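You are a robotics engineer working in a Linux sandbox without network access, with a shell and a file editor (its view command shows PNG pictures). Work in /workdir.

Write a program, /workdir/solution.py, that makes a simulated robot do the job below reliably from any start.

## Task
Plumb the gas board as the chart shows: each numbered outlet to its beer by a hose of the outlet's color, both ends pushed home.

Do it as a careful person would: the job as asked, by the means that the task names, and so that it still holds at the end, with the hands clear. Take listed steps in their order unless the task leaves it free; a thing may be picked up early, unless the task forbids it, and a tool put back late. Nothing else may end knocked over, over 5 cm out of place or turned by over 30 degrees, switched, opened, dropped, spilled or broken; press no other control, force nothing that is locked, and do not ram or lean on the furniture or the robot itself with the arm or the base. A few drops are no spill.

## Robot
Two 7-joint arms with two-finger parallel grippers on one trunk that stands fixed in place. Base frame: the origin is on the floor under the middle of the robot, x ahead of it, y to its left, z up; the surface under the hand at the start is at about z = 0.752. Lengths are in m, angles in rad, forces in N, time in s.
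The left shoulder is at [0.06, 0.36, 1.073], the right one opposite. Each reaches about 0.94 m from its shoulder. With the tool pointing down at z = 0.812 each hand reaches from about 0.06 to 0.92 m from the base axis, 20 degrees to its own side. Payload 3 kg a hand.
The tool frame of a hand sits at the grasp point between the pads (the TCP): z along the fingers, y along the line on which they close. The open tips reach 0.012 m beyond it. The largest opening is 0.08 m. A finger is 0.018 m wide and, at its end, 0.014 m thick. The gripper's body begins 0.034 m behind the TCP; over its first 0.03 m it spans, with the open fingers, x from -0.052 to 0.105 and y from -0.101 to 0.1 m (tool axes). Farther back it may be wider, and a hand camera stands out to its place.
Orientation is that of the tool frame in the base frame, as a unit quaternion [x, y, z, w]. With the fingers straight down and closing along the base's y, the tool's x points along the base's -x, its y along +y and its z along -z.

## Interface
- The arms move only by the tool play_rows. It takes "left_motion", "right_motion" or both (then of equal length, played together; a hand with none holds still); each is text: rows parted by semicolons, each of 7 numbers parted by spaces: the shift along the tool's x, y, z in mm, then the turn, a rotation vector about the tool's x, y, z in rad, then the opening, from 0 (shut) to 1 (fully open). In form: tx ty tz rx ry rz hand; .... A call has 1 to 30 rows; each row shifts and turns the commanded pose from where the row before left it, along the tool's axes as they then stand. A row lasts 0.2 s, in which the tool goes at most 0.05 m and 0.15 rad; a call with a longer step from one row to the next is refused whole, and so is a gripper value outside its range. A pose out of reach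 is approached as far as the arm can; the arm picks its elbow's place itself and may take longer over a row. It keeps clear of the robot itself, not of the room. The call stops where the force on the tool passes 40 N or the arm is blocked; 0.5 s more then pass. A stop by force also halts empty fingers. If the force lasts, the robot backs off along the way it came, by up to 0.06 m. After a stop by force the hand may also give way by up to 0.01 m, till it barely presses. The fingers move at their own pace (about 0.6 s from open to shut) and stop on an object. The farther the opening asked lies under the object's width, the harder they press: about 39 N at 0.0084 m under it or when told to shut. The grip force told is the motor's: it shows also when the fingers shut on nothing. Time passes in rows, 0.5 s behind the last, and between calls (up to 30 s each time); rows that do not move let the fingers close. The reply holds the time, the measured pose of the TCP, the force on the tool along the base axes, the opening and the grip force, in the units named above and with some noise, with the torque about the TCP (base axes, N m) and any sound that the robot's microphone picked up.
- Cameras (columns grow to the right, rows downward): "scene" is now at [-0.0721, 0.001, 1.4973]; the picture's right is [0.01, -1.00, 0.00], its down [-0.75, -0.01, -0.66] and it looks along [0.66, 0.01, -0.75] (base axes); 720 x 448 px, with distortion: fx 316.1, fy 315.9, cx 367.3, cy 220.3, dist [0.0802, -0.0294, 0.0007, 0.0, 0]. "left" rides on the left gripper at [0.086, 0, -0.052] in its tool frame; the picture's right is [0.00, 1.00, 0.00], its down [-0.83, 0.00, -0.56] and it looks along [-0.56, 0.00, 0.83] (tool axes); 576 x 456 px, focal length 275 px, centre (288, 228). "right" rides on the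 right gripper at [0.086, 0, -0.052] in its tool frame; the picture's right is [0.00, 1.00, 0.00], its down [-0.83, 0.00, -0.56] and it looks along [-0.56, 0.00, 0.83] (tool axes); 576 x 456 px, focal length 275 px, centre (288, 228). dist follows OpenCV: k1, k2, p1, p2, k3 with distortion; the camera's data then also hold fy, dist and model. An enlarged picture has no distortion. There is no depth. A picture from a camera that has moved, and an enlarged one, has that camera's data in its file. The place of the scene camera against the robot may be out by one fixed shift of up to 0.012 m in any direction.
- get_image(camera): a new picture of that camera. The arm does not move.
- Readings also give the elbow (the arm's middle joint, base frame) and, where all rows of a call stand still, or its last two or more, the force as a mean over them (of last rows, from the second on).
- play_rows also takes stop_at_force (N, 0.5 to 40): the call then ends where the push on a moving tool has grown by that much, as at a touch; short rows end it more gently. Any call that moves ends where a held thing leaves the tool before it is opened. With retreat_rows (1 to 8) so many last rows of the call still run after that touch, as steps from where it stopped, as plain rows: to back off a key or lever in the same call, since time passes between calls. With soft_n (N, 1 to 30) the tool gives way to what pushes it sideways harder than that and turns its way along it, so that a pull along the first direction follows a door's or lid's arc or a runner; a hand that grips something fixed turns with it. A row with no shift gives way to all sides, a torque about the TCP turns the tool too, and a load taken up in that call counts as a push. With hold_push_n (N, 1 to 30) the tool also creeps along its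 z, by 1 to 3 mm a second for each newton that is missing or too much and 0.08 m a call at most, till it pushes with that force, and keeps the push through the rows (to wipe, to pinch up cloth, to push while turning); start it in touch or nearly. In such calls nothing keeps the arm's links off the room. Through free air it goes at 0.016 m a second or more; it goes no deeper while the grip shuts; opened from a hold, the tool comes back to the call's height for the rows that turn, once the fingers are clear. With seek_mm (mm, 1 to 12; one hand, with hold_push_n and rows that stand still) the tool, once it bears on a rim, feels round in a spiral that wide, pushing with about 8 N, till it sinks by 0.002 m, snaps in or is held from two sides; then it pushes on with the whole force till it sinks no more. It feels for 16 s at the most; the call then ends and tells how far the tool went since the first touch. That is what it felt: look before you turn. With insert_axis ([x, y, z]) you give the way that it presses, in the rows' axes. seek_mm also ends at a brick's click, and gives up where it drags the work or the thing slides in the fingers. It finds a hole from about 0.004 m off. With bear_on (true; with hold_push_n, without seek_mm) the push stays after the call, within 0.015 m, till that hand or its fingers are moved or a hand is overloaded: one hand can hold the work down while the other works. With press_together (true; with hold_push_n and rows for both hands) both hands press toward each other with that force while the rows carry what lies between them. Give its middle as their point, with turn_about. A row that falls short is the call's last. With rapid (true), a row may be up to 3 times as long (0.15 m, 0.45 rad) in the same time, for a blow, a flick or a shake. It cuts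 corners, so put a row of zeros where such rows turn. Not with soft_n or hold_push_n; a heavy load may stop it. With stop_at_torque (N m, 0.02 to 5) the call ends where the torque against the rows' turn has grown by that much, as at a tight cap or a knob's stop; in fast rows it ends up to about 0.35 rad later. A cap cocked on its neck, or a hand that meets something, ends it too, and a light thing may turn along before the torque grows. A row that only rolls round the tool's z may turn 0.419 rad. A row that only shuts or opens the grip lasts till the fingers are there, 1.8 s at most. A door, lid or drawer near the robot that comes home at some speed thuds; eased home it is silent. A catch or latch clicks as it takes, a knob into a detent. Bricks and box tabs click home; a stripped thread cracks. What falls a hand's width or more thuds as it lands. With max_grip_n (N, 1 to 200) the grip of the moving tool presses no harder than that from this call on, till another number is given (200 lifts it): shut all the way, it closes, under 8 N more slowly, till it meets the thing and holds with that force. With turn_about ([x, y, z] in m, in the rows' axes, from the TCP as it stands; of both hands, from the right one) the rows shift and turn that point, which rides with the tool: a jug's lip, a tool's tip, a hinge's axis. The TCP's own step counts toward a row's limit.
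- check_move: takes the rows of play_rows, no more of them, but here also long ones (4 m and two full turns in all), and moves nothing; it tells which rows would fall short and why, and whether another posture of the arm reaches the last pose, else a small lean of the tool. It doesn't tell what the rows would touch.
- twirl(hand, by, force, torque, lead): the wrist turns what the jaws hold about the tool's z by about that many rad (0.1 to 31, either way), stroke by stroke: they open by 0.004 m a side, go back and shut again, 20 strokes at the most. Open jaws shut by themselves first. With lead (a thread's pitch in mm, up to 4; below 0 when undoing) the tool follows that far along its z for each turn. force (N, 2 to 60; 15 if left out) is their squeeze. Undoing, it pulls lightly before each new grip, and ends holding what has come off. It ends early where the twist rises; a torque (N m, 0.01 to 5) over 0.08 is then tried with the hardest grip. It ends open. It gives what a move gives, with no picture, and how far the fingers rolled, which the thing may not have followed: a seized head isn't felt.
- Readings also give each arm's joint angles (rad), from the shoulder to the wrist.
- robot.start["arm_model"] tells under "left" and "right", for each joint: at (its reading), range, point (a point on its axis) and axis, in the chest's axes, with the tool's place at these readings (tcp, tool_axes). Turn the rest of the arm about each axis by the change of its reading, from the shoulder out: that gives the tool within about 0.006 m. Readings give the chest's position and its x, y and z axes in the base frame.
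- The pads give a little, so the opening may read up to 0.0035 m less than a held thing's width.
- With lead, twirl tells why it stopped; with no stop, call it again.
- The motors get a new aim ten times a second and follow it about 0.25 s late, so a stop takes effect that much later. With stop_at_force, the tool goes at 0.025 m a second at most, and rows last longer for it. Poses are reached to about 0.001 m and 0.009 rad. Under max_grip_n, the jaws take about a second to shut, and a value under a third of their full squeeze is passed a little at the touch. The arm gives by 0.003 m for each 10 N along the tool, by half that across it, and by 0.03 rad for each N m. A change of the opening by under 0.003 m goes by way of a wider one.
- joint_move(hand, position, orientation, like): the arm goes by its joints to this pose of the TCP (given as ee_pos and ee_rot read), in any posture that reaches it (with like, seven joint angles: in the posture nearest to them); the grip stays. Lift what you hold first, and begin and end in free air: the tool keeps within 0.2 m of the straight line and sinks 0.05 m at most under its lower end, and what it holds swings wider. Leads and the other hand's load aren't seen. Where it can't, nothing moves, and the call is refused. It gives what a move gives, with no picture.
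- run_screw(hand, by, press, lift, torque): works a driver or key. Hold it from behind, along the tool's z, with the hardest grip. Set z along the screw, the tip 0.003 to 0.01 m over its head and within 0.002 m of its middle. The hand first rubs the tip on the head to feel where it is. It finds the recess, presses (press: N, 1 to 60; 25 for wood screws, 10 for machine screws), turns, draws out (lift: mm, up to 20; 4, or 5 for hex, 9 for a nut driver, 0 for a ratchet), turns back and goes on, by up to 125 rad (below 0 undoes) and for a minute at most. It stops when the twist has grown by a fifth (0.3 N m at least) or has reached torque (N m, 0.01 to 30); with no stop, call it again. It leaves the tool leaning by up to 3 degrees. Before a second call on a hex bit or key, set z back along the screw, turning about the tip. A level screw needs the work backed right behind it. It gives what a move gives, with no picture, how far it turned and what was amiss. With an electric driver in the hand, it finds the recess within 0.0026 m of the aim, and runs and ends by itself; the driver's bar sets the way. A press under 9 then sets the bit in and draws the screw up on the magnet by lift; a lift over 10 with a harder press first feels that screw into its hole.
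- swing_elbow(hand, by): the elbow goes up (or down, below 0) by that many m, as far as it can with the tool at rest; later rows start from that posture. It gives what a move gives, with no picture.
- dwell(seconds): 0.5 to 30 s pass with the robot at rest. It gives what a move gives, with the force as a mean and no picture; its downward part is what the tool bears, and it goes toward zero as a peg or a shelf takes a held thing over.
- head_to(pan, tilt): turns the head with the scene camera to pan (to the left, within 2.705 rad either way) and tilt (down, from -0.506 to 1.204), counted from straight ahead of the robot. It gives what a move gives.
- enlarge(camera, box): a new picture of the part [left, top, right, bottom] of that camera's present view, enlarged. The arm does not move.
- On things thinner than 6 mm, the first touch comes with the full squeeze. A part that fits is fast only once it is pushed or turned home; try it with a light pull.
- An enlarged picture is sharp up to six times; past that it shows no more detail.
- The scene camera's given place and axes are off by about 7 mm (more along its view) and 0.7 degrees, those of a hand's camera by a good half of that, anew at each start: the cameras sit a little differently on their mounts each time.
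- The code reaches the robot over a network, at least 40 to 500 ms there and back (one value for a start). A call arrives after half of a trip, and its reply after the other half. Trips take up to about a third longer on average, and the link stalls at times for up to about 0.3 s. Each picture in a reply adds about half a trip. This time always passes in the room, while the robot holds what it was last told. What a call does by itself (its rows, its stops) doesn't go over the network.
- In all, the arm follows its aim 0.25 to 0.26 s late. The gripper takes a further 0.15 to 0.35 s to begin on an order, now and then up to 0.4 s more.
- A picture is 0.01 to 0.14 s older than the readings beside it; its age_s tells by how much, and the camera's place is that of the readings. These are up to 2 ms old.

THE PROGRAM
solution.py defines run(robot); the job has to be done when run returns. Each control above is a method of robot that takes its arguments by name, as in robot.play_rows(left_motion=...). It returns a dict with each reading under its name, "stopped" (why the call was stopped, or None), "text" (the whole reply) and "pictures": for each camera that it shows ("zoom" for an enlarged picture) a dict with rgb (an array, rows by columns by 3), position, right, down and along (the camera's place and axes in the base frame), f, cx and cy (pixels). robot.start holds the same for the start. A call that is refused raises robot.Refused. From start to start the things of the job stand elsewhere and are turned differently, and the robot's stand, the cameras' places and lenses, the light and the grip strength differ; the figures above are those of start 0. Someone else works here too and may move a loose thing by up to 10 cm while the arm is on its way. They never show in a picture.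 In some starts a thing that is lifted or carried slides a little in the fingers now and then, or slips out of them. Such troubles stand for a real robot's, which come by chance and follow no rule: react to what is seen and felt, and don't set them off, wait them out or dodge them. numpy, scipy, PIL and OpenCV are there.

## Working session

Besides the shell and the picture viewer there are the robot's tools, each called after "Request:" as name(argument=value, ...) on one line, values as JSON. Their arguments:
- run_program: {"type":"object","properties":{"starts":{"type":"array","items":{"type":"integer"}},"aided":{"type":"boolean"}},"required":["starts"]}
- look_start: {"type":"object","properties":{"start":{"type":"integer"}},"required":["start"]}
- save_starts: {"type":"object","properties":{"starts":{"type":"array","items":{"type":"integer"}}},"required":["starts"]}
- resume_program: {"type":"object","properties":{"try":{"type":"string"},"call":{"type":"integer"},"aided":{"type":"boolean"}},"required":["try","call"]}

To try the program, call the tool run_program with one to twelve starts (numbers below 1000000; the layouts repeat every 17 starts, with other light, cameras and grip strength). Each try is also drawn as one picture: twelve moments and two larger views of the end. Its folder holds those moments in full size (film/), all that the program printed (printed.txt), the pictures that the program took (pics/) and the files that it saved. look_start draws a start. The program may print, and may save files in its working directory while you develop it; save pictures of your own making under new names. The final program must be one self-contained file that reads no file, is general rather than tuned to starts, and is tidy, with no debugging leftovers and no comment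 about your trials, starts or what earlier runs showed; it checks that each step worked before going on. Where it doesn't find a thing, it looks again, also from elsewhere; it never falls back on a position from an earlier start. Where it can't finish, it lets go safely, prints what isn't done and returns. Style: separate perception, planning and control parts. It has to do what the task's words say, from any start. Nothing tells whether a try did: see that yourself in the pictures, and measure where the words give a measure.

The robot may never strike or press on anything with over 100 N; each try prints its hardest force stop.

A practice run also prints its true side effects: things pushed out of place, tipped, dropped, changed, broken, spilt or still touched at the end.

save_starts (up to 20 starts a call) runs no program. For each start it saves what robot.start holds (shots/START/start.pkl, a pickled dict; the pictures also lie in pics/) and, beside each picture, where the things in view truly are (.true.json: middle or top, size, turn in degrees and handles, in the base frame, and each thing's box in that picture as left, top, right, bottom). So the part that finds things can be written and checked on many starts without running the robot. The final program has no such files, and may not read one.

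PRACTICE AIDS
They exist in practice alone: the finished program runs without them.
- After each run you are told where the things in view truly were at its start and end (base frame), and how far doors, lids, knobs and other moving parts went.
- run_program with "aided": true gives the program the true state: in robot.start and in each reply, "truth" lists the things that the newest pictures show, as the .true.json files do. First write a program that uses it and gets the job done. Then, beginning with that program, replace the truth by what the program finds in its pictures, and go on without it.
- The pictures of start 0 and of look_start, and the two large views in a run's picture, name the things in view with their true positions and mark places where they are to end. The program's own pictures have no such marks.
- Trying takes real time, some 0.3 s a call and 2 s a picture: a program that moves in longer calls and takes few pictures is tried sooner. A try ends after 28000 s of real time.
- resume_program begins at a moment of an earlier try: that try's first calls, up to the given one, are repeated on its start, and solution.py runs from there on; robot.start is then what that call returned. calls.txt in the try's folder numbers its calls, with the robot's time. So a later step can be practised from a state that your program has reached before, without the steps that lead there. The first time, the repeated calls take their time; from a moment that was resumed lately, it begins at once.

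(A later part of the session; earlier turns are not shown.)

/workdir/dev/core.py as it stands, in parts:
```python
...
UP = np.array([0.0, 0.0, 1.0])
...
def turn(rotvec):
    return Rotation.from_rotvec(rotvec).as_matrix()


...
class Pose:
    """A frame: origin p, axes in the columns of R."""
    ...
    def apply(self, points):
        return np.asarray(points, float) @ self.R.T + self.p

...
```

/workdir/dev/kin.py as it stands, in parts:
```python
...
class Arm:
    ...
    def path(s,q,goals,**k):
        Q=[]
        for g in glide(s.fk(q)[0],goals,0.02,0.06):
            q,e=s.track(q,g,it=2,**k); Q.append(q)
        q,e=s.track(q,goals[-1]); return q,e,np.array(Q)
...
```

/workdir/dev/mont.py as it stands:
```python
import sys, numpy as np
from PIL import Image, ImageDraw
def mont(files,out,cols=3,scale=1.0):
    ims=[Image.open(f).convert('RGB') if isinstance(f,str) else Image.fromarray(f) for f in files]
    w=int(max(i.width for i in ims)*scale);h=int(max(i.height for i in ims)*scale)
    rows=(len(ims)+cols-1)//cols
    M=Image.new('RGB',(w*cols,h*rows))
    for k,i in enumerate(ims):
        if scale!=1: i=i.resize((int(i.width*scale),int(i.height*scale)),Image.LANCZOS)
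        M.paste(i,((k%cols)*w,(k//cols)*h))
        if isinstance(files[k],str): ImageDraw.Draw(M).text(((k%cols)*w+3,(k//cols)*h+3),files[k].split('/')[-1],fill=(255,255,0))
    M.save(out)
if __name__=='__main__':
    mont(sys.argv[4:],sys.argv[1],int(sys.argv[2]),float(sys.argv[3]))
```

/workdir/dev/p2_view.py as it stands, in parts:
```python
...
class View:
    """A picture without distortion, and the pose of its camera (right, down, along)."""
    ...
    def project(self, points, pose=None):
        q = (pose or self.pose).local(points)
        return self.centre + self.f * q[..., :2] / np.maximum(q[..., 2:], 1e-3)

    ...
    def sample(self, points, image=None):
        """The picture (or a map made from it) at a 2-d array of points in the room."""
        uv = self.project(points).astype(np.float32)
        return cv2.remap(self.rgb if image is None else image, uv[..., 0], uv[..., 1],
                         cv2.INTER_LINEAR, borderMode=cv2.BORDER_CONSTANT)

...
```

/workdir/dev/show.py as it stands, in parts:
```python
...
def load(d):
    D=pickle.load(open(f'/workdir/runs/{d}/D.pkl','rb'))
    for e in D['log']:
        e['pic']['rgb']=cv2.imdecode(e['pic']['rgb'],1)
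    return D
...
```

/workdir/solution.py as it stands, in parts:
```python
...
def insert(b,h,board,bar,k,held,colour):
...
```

```bash
cd /workdir; python3 dev/show.py 009_start9; cat runs/009_start9/printed.txt | head -120; ls runs/009_start9 runs/009_start9/film; ls shots/0 shots/0/pics
```

```text
[(0, '', 'scene'), (1, '', 'scene'), (2, '', 'scene'), (3, 'chart', 'scene'), (4, 'cal', 'left'), (5, 'cal', 'left'), (6, 'cal', 'left'), (7, 'cal', 'left'), (8, 'cal', 'right'), (9, 'cal', 'right'), (10, 'cal', 'right'), (11, 'cal', 'right'), (12, 'survey', 'scene'), (13, 'above', 'left'), (14, 'near', 'left'), (15, 'held', 'left'), (16, 'hang', 'right'), (17, 'hang_scene', 'scene'), (18, 'hang', 'right'), (19, 'hang_near', 'right'), (20, 'hang_in', 'right'), (21, 'held', 'right'), (22, 'both', 'scene'), (23, 'hover', 'left'), (24, 'home', 'left'), (25, 'hover', 'right'), (26, 'home', 'right'), (27, 'survey', 'scene'), (28, 'above', 'right'), (29, 'near', 'right'), (30, 'held', 'right'), (31, 'hang', 'left'), (32, 'hang_scene', 'scene'), (33, 'hang', 'left'), (34, 'hang_near', 'left'), (35, 'hang_in', 'left'), (36, 'held', 'left'), (37, 'both', 'scene'), (38, 'hover', 'right'), (39, 'home', 'right'), (40, 'hover', 'left'), (41, 'home', 'left'), (42, 'survey', 'scene'), (43, 'above', 'left'), (44, 'near', 'left'), (45, 'held', 'left'), (46, 'hang', 'right'), (47, 'hang_scene', 'scene'), (48, 'hang', 'right'), (49, 'hang_near', 'right'), (50, 'hang_in', 'right'), (51, 'held', 'right'), (52, 'both', 'scene'), (53, 'hover', 'left'), (54, 'home', 'left'), (55, 'hover', 'right'), (56, 'home', 'right'), (57, 'survey', 'scene'), (58, 'above', 'right'), (59, 'near', 'right'), (60, 'held', 'right'), (61, 'hang', 'left'), (62, 'hang_scene', 'scene'), (63, 'hang', 'left'), (64, 'hang_near',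 'left'), (65, 'hang_in', 'left'), (66, 'held', 'left'), (67, 'both', 'scene'), (68, 'hover', 'right'), (69, 'home', 'right'), (70, 'hover', 'left'), (71, 'home', 'left'), (72, 'survey', 'scene'), (73, 'above', 'left'), (74, 'near', 'left'), (75, 'held', 'left'), (76, 'hang', 'right'), (77, 'hang_scene', 'scene'), (78, 'hang', 'right'), (79, 'hang_near', 'right'), (80, 'hang_in', 'right'), (81, 'held', 'right'), (82, 'both', 'scene'), (83, 'hover', 'left'), (84, 'home', 'left'), (85, 'hover', 'right'), (86, 'home', 'right'), (87, 'survey', 'scene'), (88, 'above', 'right'), (89, 'near', 'right'), (90, 'held', 'right'), (91, 'hang', 'left'), (92, 'hang_scene', 'scene'), (93, 'hang', 'left'), (94, 'hang_near', 'left'), (95, 'hang_in', 'left'), (96, 'held', 'left'), (97, 'both', 'scene'), (98, 'hover', 'right'), (99, 'home', 'right'), (100, 'hover', 'left'), (101, 'home', 'left'), (102, 'end', 'scene')]
{'left': [-0.178, -0.637, -0.347, 2.702, -0.234, 1.061, -0.347], 'right': [-0.133, -0.621, -0.438, 2.67, -0.283, 1.063, -0.358]}
{'stopped': None, 'text': 'left hand would fall short: row 2 (row 2: the arm is stretched; short by 0.335 m and 0.663 rad; no clear posture reaches the last pose from here)', 'left hand would fall short': 'row 2 (row 2: the arm is stretched; short by 0.335 m and 0.663 rad; no clear posture reaches the last pose from here)', 'truth': [{'name': 'red gas hose', 'centre': [0.506, 0.257, 0.744], 'corners': [[0.465, 0.29, 0.743], [0.503, 0.182, 0.748], [0.565, 0.21, 0.748], [0.501, 0.309, 0.743]], 'top_z': 0.748}, {'name': 'red hose plug', 'centre': [0.512, 0.162, 0.748], 'size': [0.018, 0.016, 0.049], 'yaw': -156.0, 'tilt': 90, 'foot_top_z': [0.74, 0.756]}, {'name': 'red hose plug', 'centre': [0.574, 0.19, 0.748], 'size': [0.018, 0.016, 0.049], 'yaw': -156.0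, 'tilt': 90, 'foot_top_z': [0.74, 0.756]}, {'name': 'red gas hose', 'centre': [0.701, -0.478, 0.744], 'corners': [[0.641, -0.432, 0.748], [0.693, -0.526, 0.743], [0.743, -0.51, 0.743], [0.703, -0.402, 0.748]], 'top_z': 0.748}, {'name': 'red hose plug', 'centre': [0.631, -0.411, 0.748], 'size': [0.018, 0.016, 0.049], 'yaw': 25.0, 'tilt': 90, 'foot_top_z': [0.74, 0.756]}, {'name': 'red hose plug', 'centre': [0.693, -0.382, 0.748], 'size': [0.018, 0.016, 0.049], 'yaw': 26.0, 'tilt': 90, 'foot_top_z': [0.74, 0.756]}, {'name': 'red gas hose', 'centre': [0.795, 0.254, 0.744], 'corners': [[0.767, 0.298, 0.743], [0.768, 0.184, 0.748], [0.836, 0.191, 0.748], [0.808, 0.305, 0.743]], 'top_z': 0.748}, {'name': 'red hose plug', 'centre': [0.77, 0.162, 0.748], 'size': [0.018, 0.016, 0.049], 'yaw': -174.0, 'tilt': 90, 'foot_top_z': [0.74, 0.756]}, {'name': 'red hose plug', 'centre': [0.838, 0.168, 0.748], 'size': [0.018, 0.016, 0.049], 'yaw': -175.0, 'tilt': 90, 'foot_top_z': [0.74, 0.756]}, {'name': 'red gas hose', 'centre': [0.821, -0.423, 0.744], 'corners': [[0.776, -0.363, 0.748], [0.801, -0.468, 0.743], [0.854, -0.465, 0.743], [0.843, -0.351, 0.748]], 'top_z': 0.748}, {'name': 'red hose plug', 'centre': [0.772, -0.341, 0.748], 'size': [0.018, 0.016, 0.049], 'yaw': 10.0, 'tilt': 90, 'foot_top_z': [0.74, 0.756]}, {'name': 'red hose plug', 'centre': [0.838, -0.328, 0.748], 'size': [0.018, 0.016, 0.049], 'yaw': 11.0, 'tilt': 90, 'foot_top_z': [0.74, 0.756]}, {'name': 'blue gas hose', 'centre': [0.674, 0.304, 0.744], 'corners': [[0.637, 0.335, 0.743], [0.649, 0.233, 0.748], [0.717, 0.242, 0.748], [0.698, 0.349, 0.743]], 'top_z': 0.748}, {'name': 'blue hose plug', 'centre': [0.652, 0.211, 0.748], 'size': [0.018, 0.016, 0.049], 'yaw': -173.0, 'tilt': 90, 'foot_top_z': [0.74, 0.756]}, {'name':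 'blue hose plug', 'centre': [0.719, 0.22, 0.748], 'size': [0.018, 0.016, 0.049], 'yaw': -173.0, 'tilt': 90, 'foot_top_z': [0.74, 0.756]}, {'name': 'blue gas hose', 'centre': [0.489, -0.443, 0.744], 'corners': [[0.444, -0.472, 0.743], [0.487, -0.494, 0.743], [0.551, -0.401, 0.748], [0.492, -0.368, 0.748]], 'top_z': 0.748}], 'pictures': {}}
{'stopped': None, 'text': 'every row is in reach', 'every row is in reach': '', 'truth': [{'name': 'red gas hose', 'centre': [0.506, 0.257, 0.744], 'corners': [[0.465, 0.29, 0.743], [0.503, 0.182, 0.748], [0.565, 0.21, 0.748], [0.501, 0.309, 0.743]], 'top_z': 0.748}, {'name': 'red hose plug', 'centre': [0.512, 0.162, 0.748], 'size': [0.018, 0.016, 0.049], 'yaw': -156.0, 'tilt': 90, 'foot_top_z': [0.74, 0.756]}, {'name': 'red hose plug', 'centre': [0.574, 0.19, 0.748], 'size': [0.018, 0.016, 0.049], 'yaw': -156.0, 'tilt': 90, 'foot_top_z': [0.74, 0.756]}, {'name': 'red gas hose', 'centre': [0.701, -0.478, 0.744], 'corners': [[0.641, -0.432, 0.748], [0.693, -0.526, 0.743], [0.743, -0.51, 0.743], [0.703, -0.402, 0.748]], 'top_z': 0.748}, {'name': 'red hose plug', 'centre': [0.631, -0.411, 0.748], 'size': [0.018, 0.016, 0.049], 'yaw': 25.0, 'tilt': 90, 'foot_top_z': [0.74, 0.756]}, {'name': 'red hose plug', 'centre': [0.693, -0.382, 0.748], 'size': [0.018, 0.016, 0.049], 'yaw': 26.0, 'tilt': 90, 'foot_top_z': [0.74, 0.756]}, {'name': 'red gas hose', 'centre': [0.795, 0.254, 0.744], 'corners': [[0.767, 0.298, 0.743], [0.768, 0.184, 0.748], [0.836, 0.191, 0.748], [0.808, 0.305, 0.743]], 'top_z': 0.748}, {'name': 'red hose plug', 'centre': [0.77, 0.162, 0.748], 'size': [0.018, 0.016, 0.049], 'yaw': -174.0, 'tilt': 90, 'foot_top_z': [0.74, 0.756]}, {'name': 'red hose plug', 'centre': [0.838, 0.168, 0.748], 'size': [0.018, 0.016, 0.049], 'yaw':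 -175.0, 'tilt': 90, 'foot_top_z': [0.74, 0.756]}, {'name': 'red gas hose', 'centre': [0.821, -0.423, 0.744], 'corners': [[0.776, -0.363, 0.748], [0.801, -0.468, 0.743], [0.854, -0.465, 0.743], [0.843, -0.351, 0.748]], 'top_z': 0.748}, {'name': 'red hose plug', 'centre': [0.772, -0.341, 0.748], 'size': [0.018, 0.016, 0.049], 'yaw': 10.0, 'tilt': 90, 'foot_top_z': [0.74, 0.756]}, {'name': 'red hose plug', 'centre': [0.838, -0.328, 0.748], 'size': [0.018, 0.016, 0.049], 'yaw': 11.0, 'tilt': 90, 'foot_top_z': [0.74, 0.756]}, {'name': 'blue gas hose', 'centre': [0.674, 0.304, 0.744], 'corners': [[0.637, 0.335, 0.743], [0.649, 0.233, 0.748], [0.717, 0.242, 0.748], [0.698, 0.349, 0.743]], 'top_z': 0.748}, {'name': 'blue hose plug', 'centre': [0.652, 0.211, 0.748], 'size': [0.018, 0.016, 0.049], 'yaw': -173.0, 'tilt': 90, 'foot_top_z': [0.74, 0.756]}, {'name': 'blue hose plug', 'centre': [0.719, 0.22, 0.748], 'size': [0.018, 0.016, 0.049], 'yaw': -173.0, 'tilt': 90, 'foot_top_z': [0.74, 0.756]}, {'name': 'blue gas hose', 'centre': [0.489, -0.443, 0.744], 'corners': [[0.444, -0.472, 0.743], [0.487, -0.494, 0.743], [0.551, -0.401, 0.748], [0.492, -0.368, 0.748]], 'top_z': 0.748}], 'pictures': {}}
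cal [0.6551 0.0565 0.9145] [-0.0798 -0.114  -0.9903]
cal [0.6556 0.0499 0.9715] [-0.0885  0.2432 -0.9659]
cal [0.6102 0.0727 0.903 ] [ 0.3995  0.1589 -0.9029]
cal [ 0.6551 -0.2235  0.9145] [-0.0798  0.114  -0.9903]
cal [ 0.6556 -0.2169  0.9715] [-0.0885 -0.2432 -0.9659]
cal [ 0.6102 -0.2397  0.903 ] [ 0.3995 -0.1589 -0.9029]
board [ 0.6601 -0.0811  0.7517] -0.0025144173509186736 {'scene': 12, 'left': 29, 'right': 35} {'scene': array([ 0.0011,  0.0143, -0.008 , -0.0028, -0.0007,  0.0093]), 'left': array([-0.0016, -0.0003, -0.0007,  0.0017,  0.0049,  0.0038]), 'right': array([ 0.0009, -0.0017, -0.0002, -0.0037, -0.0021,  0.0075])} {'scene': array([ 0.685, -0.082,  0.752]), 'left': array([ 0.661, -0.085,  0.752]), 'right': array([ 0.661, -0.082,  0.752])}
== (0, 2) red [0.5103 0.1639 0.7475] err [-0.7 -0.4 -0.5] tilt 91/90
[56.9] above left F [0.3, -0.3, -0.1]  op 0.0341  q [-1.13 -0.68  1.77  2.57  1.4   0.76  1.48]
  lying 0.973411004727111 err [ 0.4 -0.9 -0.3] tilt 90/90
[65.6] grip left F [-0.7, -0.3, 0.6] [0.0, 0.04, -0.02] op 0.0166  q [-1.61 -0.94  2.13  2.31  1.64  0.8   1.29]
[73.9] top left F [-0.1, 0.0, -1.2]  op 0.0165  q [-1.9  -0.59  2.27  1.19  0.26  1.64 -1.12]
  inhand held 0.95 [0.3 0.6 6.2] pitch 7.7 was [ 1.2 -0.   6.5] 11.8 err [0.4 0.4 0.1] tilt 94/95
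[79.1] face right F [-0.8, 0.4, -0.5]  op 0.06  q [ 1.63 -1.01 -1.68  2.61  1.36  0.57 -2.77]
  hanging 0.81 [-0.0518  0.0091 -0.0125] [-0.1939  0.3582 -0.9133] err [-0.2  0.1 -0. ] tilt 24/31
  hanging 0.17 [-0.0077  0.0261 -0.0837] [ 0.7348  0.1942 -0.6499] err [ 46.2  16.7 -70.6] tilt 49/31
  hanging 0.14 [ 0.1618 -0.0076 -0.0741] [-0.1647  0.0607  0.9845] err [213.4 -17.4 -56.9] tilt 170/31
  hanging 0.26 [-0.0137  0.0086  0.0989] [-0.4006  0.607  -0.6863] err [-16.7 -66.8 -83.1] tilt 47/95
  hanging 0.12 [-0.0328  0.0146 -0.0918] [-0.8647  0.3457 -0.3644] err [ 17.1   5.5 -78. ] tilt 69/31
  hanging 0.88 [-0.0515  0.0093 -0.0124] [-0.1611  0.4534 -0.8766] err [0.1 0.5 0.1] tilt 29/31
  before err [-0.9  0.5 -0.9] tilt 29/31
[90.5] grip right F [0.0, -0.8, -0.2] [-0.04, 0.01, 0.28] op 0.0152  q [ 2.02 -1.42 -1.87  2.37  1.68  0.68 -3.  ]
  inhand held 0.94 [-0.7  0.2  1.2] pitch 4.1 was [2. 0. 0.] 0.0 err [0.9 0.5 1.9] tilt 32/30
[94.7] spread left F [0.6, 0.3, 0.3]  op 0.0165  q [-2.24 -1.03  2.38  0.97  0.47  1.22 -1.23]
[94.7] spread right F [-0.4, -0.2, -0.5]  op 0.0152  q [ 2.77 -0.77 -2.42  1.46 -0.14  0.99 -1.32]
[96.6] low left F [-0.6, 0.0, -0.1]  op 0.0167  q [-2.25 -1.24  2.44  1.01  0.54  0.98 -1.23]
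[96.6] low right F [-0.8, -0.8, 0.4]  op 0.0152  q [ 2.66 -0.99 -2.26  1.46 -0.43  0.91 -1.2 ]
  inhand hover 1.01 [0.1 0.2 6.8] pitch 7.6 was [0.3 0.  6.2] 7.7 err [ 0.4 -0.4 -0.5] tilt 90/91
   pre tip [-3.   0.1  0.4] F [-0.3  0.   0.1]  op 0.0167
   push tip [16.1  0.2 -0.6] F [  6.2 -14.1  -5.1] snap op 0.0167
   !! stop stopped in row 1 (left hand): the force on the tool changed by as much as was asked; the commanded pose now li
   again tip [16.5 -0.2 -0.4] F [ 5.1 -2.1 -1.7]  op 0.0167
   relax tip [16.4 -0.1 -0.4] F [-6.77  1.34  1.17]  op 0.0167
   pull tip [16.4 -0.1 -0.4] F [-8.29  6.37  2.62]  op 0.0167
   home err [ 0.4 -0.9 -0.3] tilt 90/90
  inhand hover 0.86 [-1.2 -0.1  2.5] pitch 4.2 was [-0.7  0.   1.2] 4.1 err [ 0.1  1.7 -2.2] tilt 90/91
   pre tip [-2.3 -0.3  0.2] F [-0.3 -0.5 -0.5]  op 0.0152
   !! stop stopped in row 1 (right hand): the force on the tool changed by as much as was asked; the commanded pose now l
   push tip [ 8.8 -0.  -0.3] F [ 3.4 -0.8 -3.7]  op 0.0147
   again tip [12.2  0.2 -0.7] F [ 7.7 15.9 -5.1] snap op 0.0147
   relax tip [11.9  0.4 -0.7] F [-8.38  0.62  5.21]  op 0.0147
   pull tip [11.9  0.4 -0.7] F [-7.65 -4.82  4.67]  op 0.0147
   home err [-0.2 -1.7 -1.3] tilt 90/88
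[138.4] park left F [0.1, 0.1, -0.6]  op 0.0273  q [-0.18 -0.64 -0.34  2.7  -0.23  1.06 -0.35]
[141.2] park right F [0.0, -0.2, 0.0]  op 0.0266  q [-0.14 -0.62 -0.43  2.67 -0.28  1.06 -0.36]
== (4, 1) blue [ 0.5014 -0.3504  0.7475] err [-128.5   62.8   -0.5] tilt 90/90
[147.1] above right F [-1.2, 0.1, -0.7]  op 0.034  q [-0.02 -0.02  0.18  2.82  0.68  0.27  1.57]
  lying 0.9830014291016117 err [-128.5   63.1   -0.2] tilt 90/90
[155.2] grip right F [0.2, -0.4, -0.2] [-0.07, 0.24, 0.19] op 0.0166  q [-0.15  0.45  0.23  2.53  0.83  0.1   1.32]
[163.8] top right F [1.0, 0.1, -0.5]  op 0.0166  q [ 0.31  0.13  0.15  1.68 -0.21  1.43 -1.07]
  inhand held 0.83 [0.1 0.2 8. ] pitch 12.9 was [1.  0.  6.7] 11.8 err [-80.2  51.7 367.9] tilt 89/88
[168.9] face left F [0.5, -1.2, 0.5]  op 0.0605  q [ 1.18  0.27 -0.8   2.54  2.33  1.42 -2.71]
  hanging 0.84 [-0.0524 -0.0049 -0.0038] [-0.1552 -0.4459 -0.8815] err [-134.6  123.   182.7] tilt 28/88
  hanging 0.23 [-0.0099 -0.0117  0.1409] [-0.2892 -0.0132  0.9572] err [-92.6 117.4 332. ] tilt 163/88
  hanging 0.25 [-0.1027 -0.0285 -0.0946] [-0.9425  0.3336  0.0209] err [-187.   101.4   94.2] tilt 91/88
  hanging 0.05 [-0.1038 -0.044  -0.0672] [-0.8336 -0.1194 -0.5393] err [-187.7   84.7  120.2] tilt 57/88
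  hanging 0.12 [-0.0936  0.0009 -0.08  ] [-0.952   0.2998 -0.0611] err [-177.9  130.7  108.5] tilt 86/88
  hanging 0.84 [-0.0524 -0.0055 -0.0035] [-0.1517 -0.4431 -0.8835] err [-134.7  122.5  183. ] tilt 28/88
  before err [-134.7  122.5  183. ] tilt 28/88
[178.9] grip left F [-0.3, 0.1, 0.3] [-0.05, 0.36, 0.24] op 0.0152  q [ 0.95  0.55 -0.37  2.28  2.79  1.68 -2.48]
  inhand held 0.88 [0.8 0.7 0.8] pitch 3.5 was [2. 0. 0.] 0.0 err [-133.7  123.1  183.9] tilt 31/88
[182.9] spread right F [-0.7, 0.5, 1.0]  op 0.0166  q [ 0.28  0.49  0.08  1.66 -0.38  0.94 -0.99]
[182.9] spread left F [-0.8, 0.3, -0.5]  op 0.0152  q [ 1.01  0.86 -0.89  1.4   1.08  1.21 -1.67]
[184.8] low right F [-0.2, 0.0, 0.0]  op 0.0166  q [ 0.3   0.75  0.03  1.67 -0.46  0.68 -0.87]
[184.8] low left F [0.4, -0.8, 0.0]  op 0.0152  q [ 0.98  0.97 -0.83  1.4   1.16  1.12 -1.72]
  inhand hover 0.90 [0.5 0.5 7.6] pitch 13.6 was [0.1 0.  8. ] 12.9 err [45.4 25.  25.2] tilt 89/89
   pre tip [-2.7 -0.3  0.2] F [-0.3 -0.7  0.3]  op 0.0166
   push tip [13.4  0.3 -0.9] F [ 4.5 16.6 -4. ] snap op 0.0166
   !! stop stopped in row 1 (right hand): the force on the tool changed by as much as was asked; the commanded pose now l
   again tip [13.9  0.4 -0.8] F [ 3.2  1.5 -0.7]  op 0.0166
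   relax tip [13.9  0.4 -0.7] F [-2.7   0.01  0.86]  op 0.0166
   pull tip [13.7  0.2 -0.8] F [-4.35 -5.19  3.58]  op 0.0166
   home err [43.8 -1.8 -0.3] tilt 90/90
  inhand hover 0.97 [1.  0.3 1.1] pitch 3.3 was [0.8 0.  0.8] 3.5 err [-173.8  -26.7   23.5] tilt 90/90
   pre tip [-3.1 -0.  -0.2] F [ 0.7 -0.1  0. ]  op 0.0151
   !! stop stopped in row 1 (left hand): the force on the tool changed by as much as was asked; the commanded pose now li
   push tip [14.9  0.7  0.1] F [ 0.8 -1.4  0.6] snap op 0.0149
   !! stop stopped in row 1 (left hand): the force on the tool changed by as much as was asked; the commanded pose now li
   again tip [14.9  0.6 -0. ] F [ 0.6 -2.8  0.7]  op 0.0149
   relax tip [14.9  0.7  0. ] F [-2.34  1.43 -0.11]  op 0.0149
   pull tip [14.9  0.6  0.1] F [-2.96  8.5   0.25]  op 0.0149
   home err [-175.6   -0.4   -0.3] tilt 90/90
[225.8] park right F [0.4, 0.4, -0.4]  op 0.0264  q [-0.14 -0.62 -0.42  2.67 -0.28  1.06 -0.36]
[231.4] park left F [0.2, -0.9, -0.7]  op 0.0266  q [-0.19 -0.64 -0.34  2.7  -0.23  1.06 -0.36]
== (5, 4) blue [0.6516 0.2131 0.7475] err [-0.1 -0.4 -0.5] tilt 90/90
[236.8] above left F [0.5, 0.4, -0.3]  op 0.0341  q [-0.04  0.35  0.3   2.29  0.21  0.46  1.74]
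  lying 0.9242097374674715 err [ 0.3 -0.4 -0.2] tilt 91/90
   !! stop stopped in row 1 (left hand): the force on the tool passed its limit at 40 N (the readings are from after the 
[244.6] grip left F [-0.2, 0.4, 0.2] [0.08, -0.03, 0.48] op 0.0167  q [-0.02  0.71  0.23  1.99  0.16  0.39  1.69]
[252.4] top left F [-0.3, 0.3, -0.3]  op 0.0163  q [ 0.23  0.52  0.65  1.19 -0.45  1.68 -0.76]
  inhand held 0.99 [-0.3  0.3  6.4] pitch 7.5 was [0.8 0.  6.8] 12.1 err [ 0.7 -0.9 -0.2] tilt 95/96
[257.7] face right F [-0.3, 0.2, 0.4]  op 0.0597  q [ 1.57 -1.41 -1.67  2.66  0.93  0.22 -2.53]
  hanging 0.92 [-0.0506  0.0098 -0.0154] [-0.1681  0.3752 -0.9116] err [ 0.1 -0.2  0.1] tilt 24/31
  hanging 0.34 [-0.0511  0.0335  0.098 ] [-0.9796  0.0888  0.1803] err [-54.5 -44.2 -81.8] tilt 100/96
  hanging 0.19 [-0.0596  0.0257  0.0397] [-0.6267 -0.3141  0.7132] err [-10.1  14.   59.2] tilt 135/31
  hanging 0.25 [-0.0189 -0.0337  0.0571] [-0.4534  0.5575 -0.6954] err [ 31.  -43.3  73.1] tilt 46/31
  hanging 0.33 [-0.0239 -0.0137  0.0303] [ 0.8463 -0.5168 -0.1288] err [ 29.3 -25.9  47.7] tilt 83/31
  hanging 0.93 [-0.0506  0.0104 -0.0147] [-0.1757  0.4559 -0.8725] err [0.  0.6 0.8] tilt 29/31
  before err [0.  0.6 0.8] tilt 29/31
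[269.5] grip right F [-0.3, -0.2, 0.1] [-0.19, -0.01, 0.14] op 0.0159  q [ 2.02 -1.42 -1.87  2.37  1.69  0.68 -3.  ]
  inhand held 0.90 [1.3 0.4 0.4] pitch 4.3 was [2. 0. 0.] 0.0 err [0.3 0.5 1.4] tilt 33/31
[273.7] spread left F [0.3, 1.1, -0.6]  op 0.0163  q [ 0.04  0.4   0.68  1.87 -0.4   1.08 -0.66]
[273.7] spread right F [-0.8, -0.6, -0.8]  op 0.0159  q [ 2.15 -0.09 -1.87  2.36  0.4   0.69 -1.59]
[275.6] low left F [-1.0, 0.7, -0.2]  op 0.0163  q [ 0.14  0.67  0.53  1.92 -0.61  0.8  -0.52]
[275.6] low right F [-0.5, 0.1, 0.5]  op 0.0159  q [ 2.41 -0.37 -2.14  2.4   0.11  0.46 -1.45]
  inhand hover 1.03 [-1.3  0.2  7.3] pitch 8.3 was [-0.3  0.   6.4] 7.5 err [ 0.1 -1.8 -1.9] tilt 89/91
   pre tip [-3.3 -0.  -0.3] F [ 0.   0.2 -0.6]  op 0.0163
   !! stop stopped in row 1 (left hand): the force on the tool changed by as much as was asked; the commanded pose now li
   push tip [14.1  0.4 -1.1] F [-0.4 -0.8 -2.2] snap op 0.0162
   !! stop stopped in row 1 (left hand): the force on the tool changed by as much as was asked; the commanded pose now li
   again tip [14.2  0.3 -1. ] F [ 1.6 -2.2 -4.3]  op 0.016
   relax tip [14.2  0.3 -0.9] F [-2.98  1.84  1.43]  op 0.016
   pull tip [14.1  0.3 -1. ] F [-1.94  7.36  2.48]  op 0.016
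   home err [ 0.4 -0.3 -0.3] tilt 90/90
  inhand hover 0.85 [0.8 0.4 0.7] pitch 5.4 was [1.3 0.  0.4] 4.3 err [-0.5  1.8 -1.2] tilt 89/92
   pre tip [-2.2  0.8 -0.1] F [ 0.1 -0.6  0.8]  op 0.0158
   !! stop stopped in row 1 (right hand): the force on the tool changed by as much as was asked; the commanded pose now l
runs/009_start9:
D.pkl
calls.txt
film
film.png
pics
printed.txt
solution.py

runs/009_start9/film:
00_0s.png
01_29s.png
02_57s.png
03_86s.png
04_115s.png
05_147s.png
06_195s.png
07_245s.png
08_305s.png
09_382s.png
10_480s.png
11_585s.png
shots/0:
pics
start.pkl

shots/0/pics:
000_left.json
000_left.png
000_left.true.json
000_right.json
000_right.png
000_right.true.json
000_scene.json
000_scene.png
000_scene.true.json
```

View /workdir/runs/009_start9/film.png

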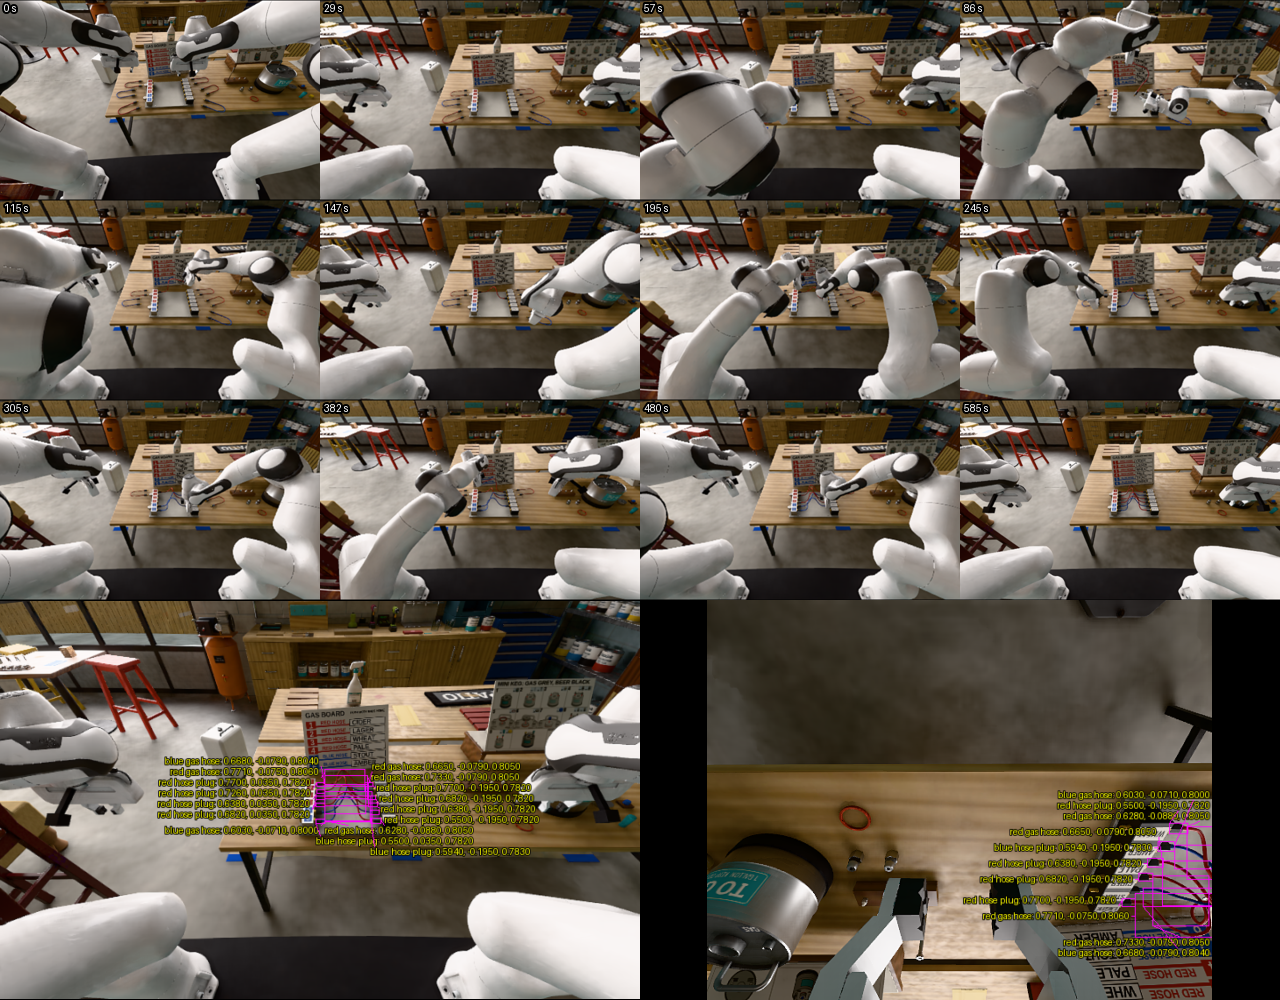

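```bash
cd /workdir; python3 dev/show.py 009_start9 4 0.62 12 13 14 15 16 17 18 19 20 21 22 23 24 25 26 102
```

```text
(no output)
```

View /workdir/tmp/m.png

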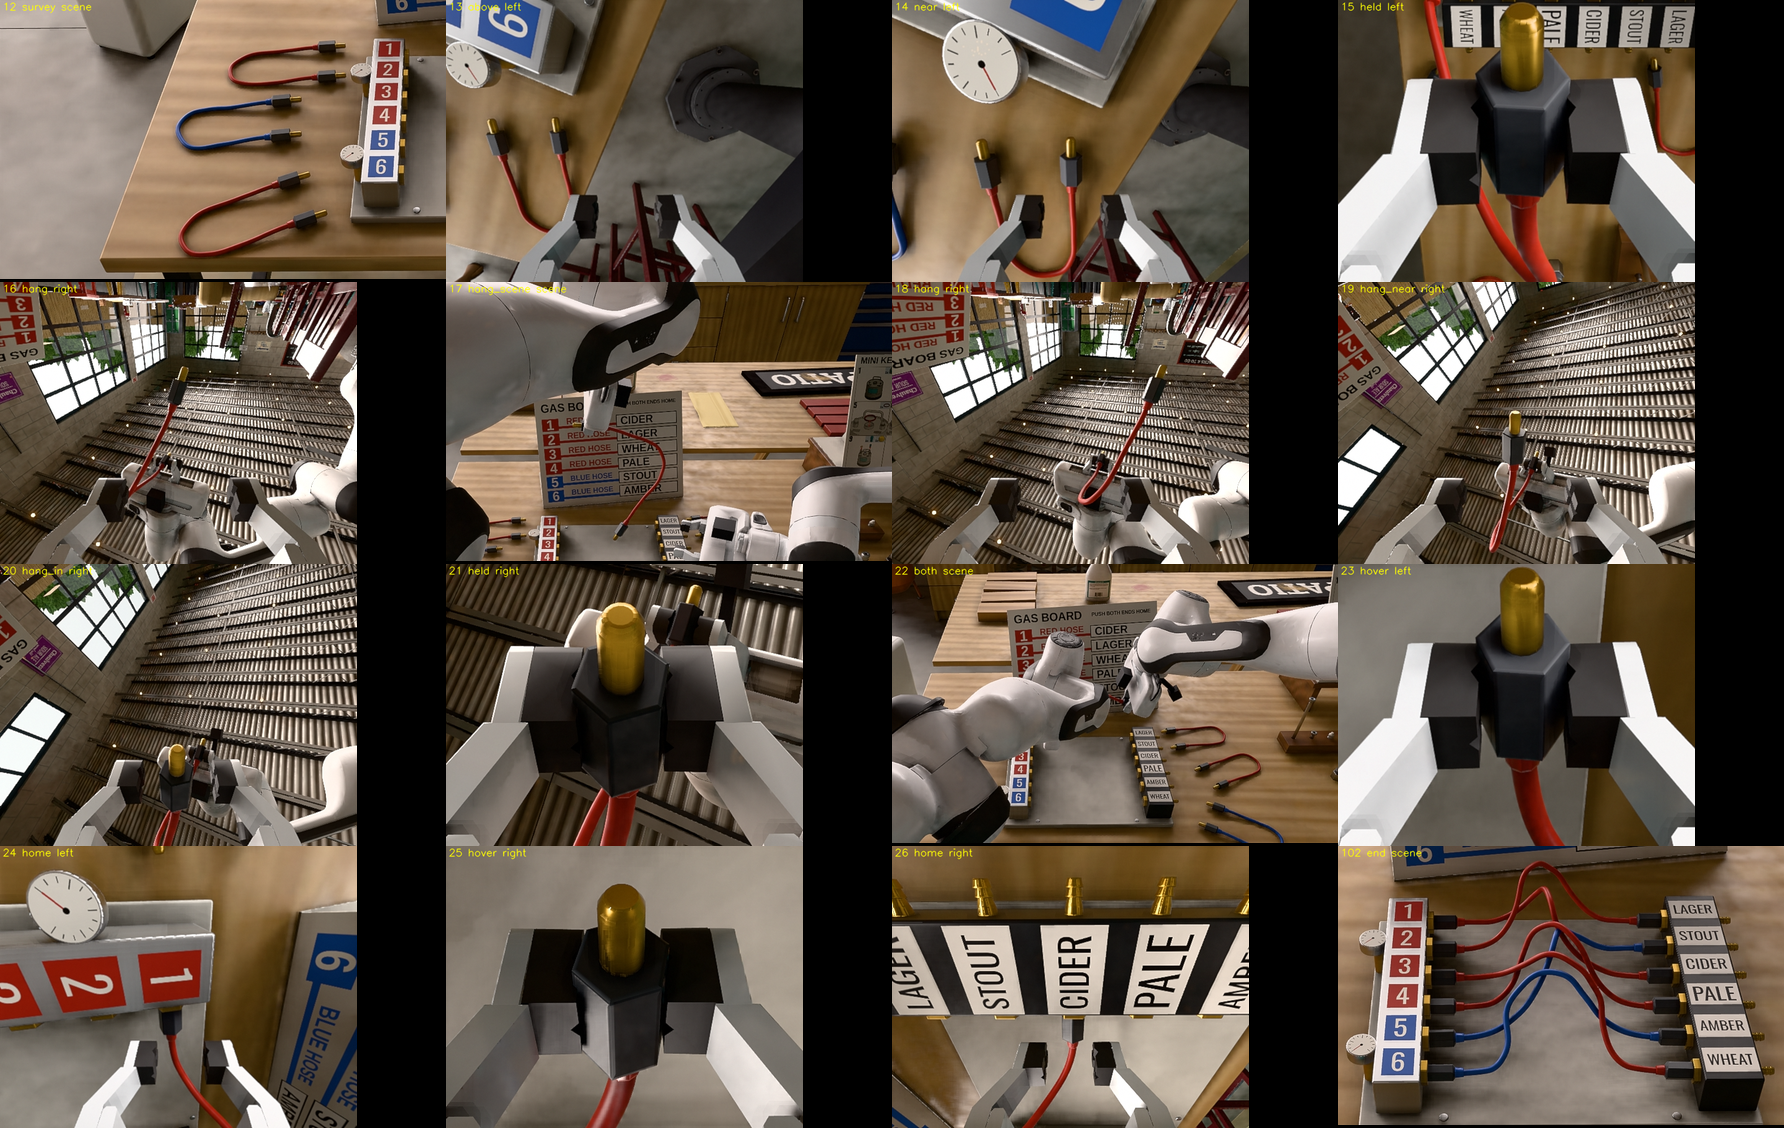

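```bash
cd /workdir; cat dev/mont.py; cat > tmp/g.py <<'E'
import sys; sys.path.insert(0,'/workdir/dev')
from show import *
ims=[]
for r in ['009_start2','009_start9','009_start11']:
    D=load(r); ims.append(D['log'][3]['pic']['rgb']); print(ims[-1].shape, D['log'][3]['pic']['f'])
for r in ['006_start0','006_start8','006_start13','006_start16']:
    D=pickle.load(open(f'runs/{r}/D.pkl','rb')); print(D.keys()); ims.append(D['chart'].rgb); print(ims[-1].shape)
mont(ims,'tmp/m.png',3,0.8)
E
python3 tmp/g.py; cat shots/0/pics/000_scene.true.json | python3 -c "
import json,sys
d=json.load(sys.stdin)
for t in (d if isinstance(d,list) else d.get('things',d)): print(t)"
```

```text
import sys, numpy as np
from PIL import Image, ImageDraw
def mont(files,out,cols=3,scale=1.0):
    ims=[Image.open(f).convert('RGB') if isinstance(f,str) else Image.fromarray(f) for f in files]
    w=int(max(i.width for i in ims)*scale);h=int(max(i.height for i in ims)*scale)
    rows=(len(ims)+cols-1)//cols
    M=Image.new('RGB',(w*cols,h*rows))
    for k,i in enumerate(ims):
        if scale!=1: i=i.resize((int(i.width*scale),int(i.height*scale)),Image.LANCZOS)
        M.paste(i,((k%cols)*w,(k//cols)*h))
        if isinstance(files[k],str): ImageDraw.Draw(M).text(((k%cols)*w+3,(k//cols)*h+3),files[k].split('/')[-1],fill=(255,255,0))
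    M.save(out)
if __name__=='__main__':
    mont(sys.argv[4:],sys.argv[1],int(sys.argv[2]),float(sys.argv[3]))
(450, 720, 3) 1032.3
(450, 720, 3) 1064.4
(450, 720, 3) 1011.5
dict_keys(['scene', 'board', 'scene0', 'chart', 'labels', 's_left', 's_right', ('left', 0), ('left', 1), ('left', 2), ('left', 3), ('left', 4), ('left', 'top', 0), ('left', 'top', 1), ('right', 0), ('right', 1), ('right', 2), ('right', 3), ('right', 4), ('right', 'top', 0), ('right', 'top', 1)])
(450, 720, 3)
dict_keys(['scene', 'board', 'scene0', 'chart', 'labels', 's_left', 's_right', ('left', 0), ('left', 1), ('left', 2), ('left', 3), ('left', 4), ('left', 'top', 0), ('left', 'top', 1), ('right', 0), ('right', 1), ('right', 2), ('right', 3), ('right', 4), ('right', 'top', 0), ('right', 'top', 1)])
(450, 720, 3)
dict_keys(['scene', 'board', 'scene0', 'chart', 'labels', 's_left', 's_right', ('left', 0), ('left', 1), ('left', 2), ('left', 3), ('left', 4), ('left', 'top', 0), ('left', 'top', 1), ('right', 0), ('right', 1), ('right', 2), ('right', 3), ('right', 4), ('right', 'top', 0), ('right', 'top', 1)])
(450, 720, 3)
dict_keys(['scene', 'board', 'scene0', 'chart', 'labels', 's_left', 's_right', ('left', 0), ('left', 1), ('left', 2), ('left', 3), ('left', 4), ('left', 'top', 0), ('left', 'top', 1), ('right', 0), ('right', 1), ('right', 2), ('right', 3), ('right', 4), ('right', 'top', 0), ('right', 'top', 1)])
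(450, 720, 3)
{'name': 'red gas hose', 'centre': [0.488, 0.344, 0.744], 'corners': [[0.456, 0.386, 0.743], [0.465, 0.272, 0.748], [0.532, 0.283, 0.748], [0.496, 0.395, 0.743]], 'top_z': 0.748, 'box': [232, 231, 277, 256]}
{'name': 'red hose plug', 'centre': [0.469, 0.25, 0.748], 'size': [0.018, 0.016, 0.049], 'yaw': -170.0, 'tilt': 90, 'foot_top_z': [0.74, 0.756], 'box': [275, 246, 294, 252]}
{'name': 'red hose plug', 'centre': [0.536, 0.261, 0.748], 'size': [0.018, 0.016, 0.049], 'yaw': -171.0, 'tilt': 90, 'foot_top_z': [0.74, 0.756], 'box': [276, 227, 294, 234]}
{'name': 'red gas hose', 'centre': [0.619, -0.427, 0.744], 'corners': [[0.586, -0.36, 0.748], [0.59, -0.467, 0.743], [0.643, -0.475, 0.743], [0.654, -0.361, 0.748]], 'top_z': 0.748, 'box': [485, 203, 528, 223]}
{'name': 'red hose plug', 'centre': [0.587, -0.337, 0.748], 'size': [0.018, 0.016, 0.049], 'yaw': -1.0, 'tilt': 90, 'foot_top_z': [0.74, 0.756], 'box': [473, 216, 490, 222]}
{'name': 'red hose plug', 'centre': [0.655, -0.339, 0.748], 'size': [0.018, 0.016, 0.049], 'yaw': -1.0, 'tilt': 90, 'foot_top_z': [0.74, 0.756], 'box': [469, 201, 485, 206]}
{'name': 'red gas hose', 'centre': [0.736, 0.317, 0.744], 'corners': [[0.704, 0.358, 0.743], [0.716, 0.245, 0.748], [0.783, 0.259, 0.748], [0.743, 0.369, 0.743]], 'top_z': 0.748, 'box': [262, 176, 299, 195]}
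{'name': 'red hose plug', 'centre': [0.721, 0.223, 0.748], 'size': [0.018, 0.016, 0.049], 'yaw': -169.0, 'tilt': 90, 'foot_top_z': [0.74, 0.756], 'box': [299, 186, 314, 192]}
{'name': 'red hose plug', 'centre': [0.787, 0.236, 0.748], 'size': [0.018, 0.016, 0.049], 'yaw': -169.0, 'tilt': 90, 'foot_top_z': [0.74, 0.756], 'box': [298, 173, 313, 179]}
{'name': 'red gas hose', 'centre': [0.721, -0.366, 0.744], 'corners': [[0.678, -0.39, 0.743], [0.722, -0.419, 0.743], [0.781, -0.321, 0.748], [0.72, -0.291, 0.748]], 'top_z': 0.748, 'box': [459, 177, 499, 200]}
{'name': 'red hose plug', 'centre': [0.73, -0.271, 0.748], 'size': [0.018, 0.016, 0.049], 'yaw': -26.0, 'tilt': 90, 'foot_top_z': [0.74, 0.756], 'box': [445, 185, 459, 192]}
{'name': 'red hose plug', 'centre': [0.791, -0.301, 0.748], 'size': [0.018, 0.016, 0.049], 'yaw': -26.0, 'tilt': 90, 'foot_top_z': [0.74, 0.756], 'box': [451, 173, 465, 179]}
{'name': 'blue gas hose', 'centre': [0.64, 0.359, 0.744], 'corners': [[0.596, 0.299, 0.748], [0.663, 0.288, 0.748], [0.675, 0.396, 0.743], [0.613, 0.399, 0.743]], 'top_z': 0.748, 'box': [244, 197, 283, 216]}
{'name': 'blue hose plug', 'centre': [0.593, 0.276, 0.748], 'size': [0.018, 0.016, 0.049], 'yaw': 171.0, 'tilt': 90, 'foot_top_z': [0.74, 0.756], 'box': [275, 213, 291, 220]}
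{'name': 'blue hose plug', 'centre': [0.66, 0.266, 0.748], 'size': [0.018, 0.016, 0.049], 'yaw': 171.0, 'tilt': 90, 'foot_top_z': [0.74, 0.756], 'box': [283, 198, 298, 204]}
{'name': 'blue gas hose', 'centre': [0.462, -0.396, 0.744], 'corners': [[0.416, -0.424, 0.743], [0.458, -0.447, 0.743], [0.525, -0.356, 0.748], [0.467, -0.321, 0.748]], 'top_z': 0.748, 'box': [486, 235, 536, 269]}
```

View /workdir/tmp/m.png

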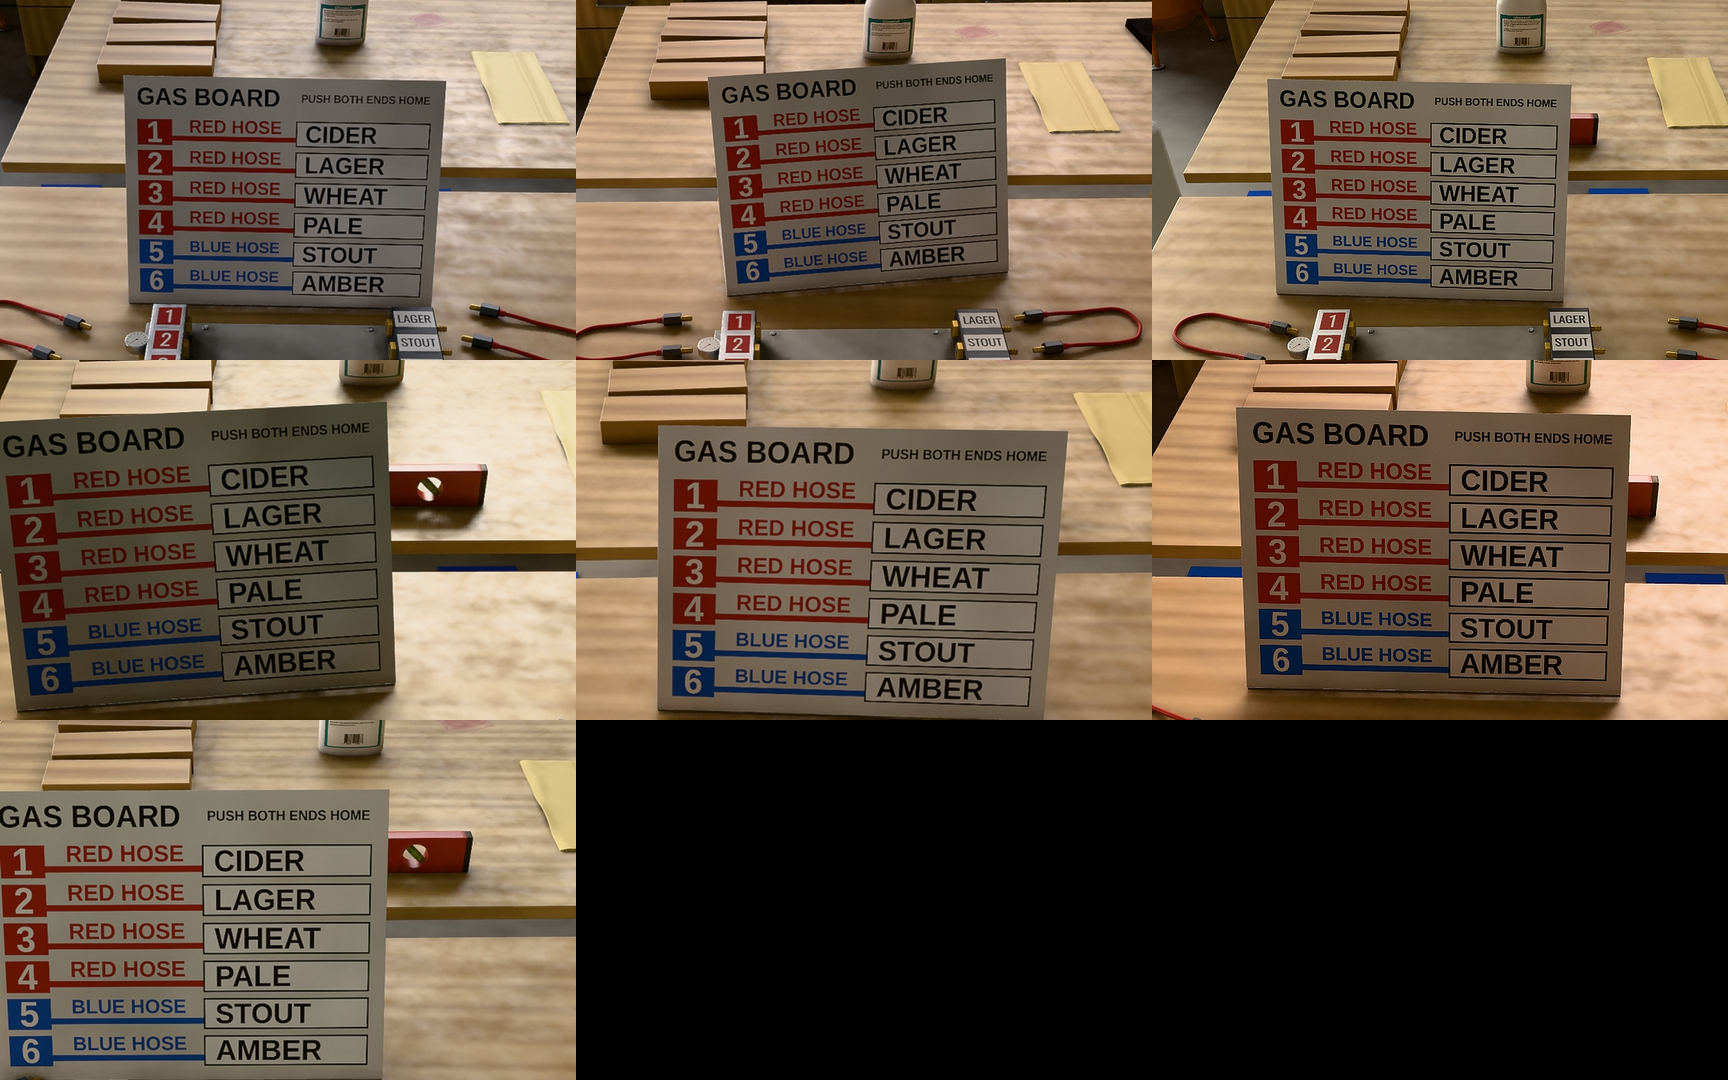

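```bash
cd /workdir; cat > tmp/g.py <<'E'
import sys; sys.path.insert(0,'/workdir/dev')
from show import *
np.set_printoptions(precision=4,suppress=True)
C={'009_start2':[(124,75),(446,82),(430,308),(129,302)],'009_start9':[(708-576,77),(1005-576,59),(1008-576,271),(728-576,294)],'009_start11':[(1268-1152,80),(1571-1152,85),(1562-1152,301),(1278-1152,293)]}
ims=[]
for r,c in C.items():
    D=load(r); v=View(D['log'][3]['pic'],D['err']['scene']); c=np.array(c)/0.8
    def fr(x): return Pose(np.array([x[0],x[1],0.74]),turn(UP*x[2])@turn([0,x[3],0]))
    f=lambda x:(v.project(fr(x).apply([[0,x[4]/2,x[5]],[0,-x[4]/2,x[5]],[0,-x[4]/2,0],[0,x[4]/2,0]]))-c).ravel()
    s=least_squares(f,[0.9,0,0,0.2,0.4,0.33]); print(s.x,s.fun.round(1),D['board'].p)
    y,z=np.meshgrid(np.arange(0.22,-0.22,-0.0005),np.arange(0.36,-0.02,-0.0005))
    ims.append(v.sample(fr(s.x).apply(np.dstack([0*y,y,z]))))
mont(ims[:2],'tmp/m.png',2,1)
E
python3 tmp/g.py
```

```text
[ 0.8116 -0.0189 -0.0187  0.5123  0.4207  0.301 ] [ 0.   0.7  0.  -0.7 -0.   0.5 -0.  -0.5] [ 0.6099 -0.0299  0.7516]
[ 0.9287 -0.1123  0.1218  0.5305  0.4208  0.3011] [ 0.5  0.1 -0.  -0.1  0.  -0.2 -0.5  0.3] [ 0.6601 -0.0811  0.7517]
[ 0.836   0.1193 -0.057   0.5098  0.4185  0.3003] [-0.  -0.4 -0.4  0.4  0.5 -0.   0.1  0.1] [0.6099 0.0695 0.7514]
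```

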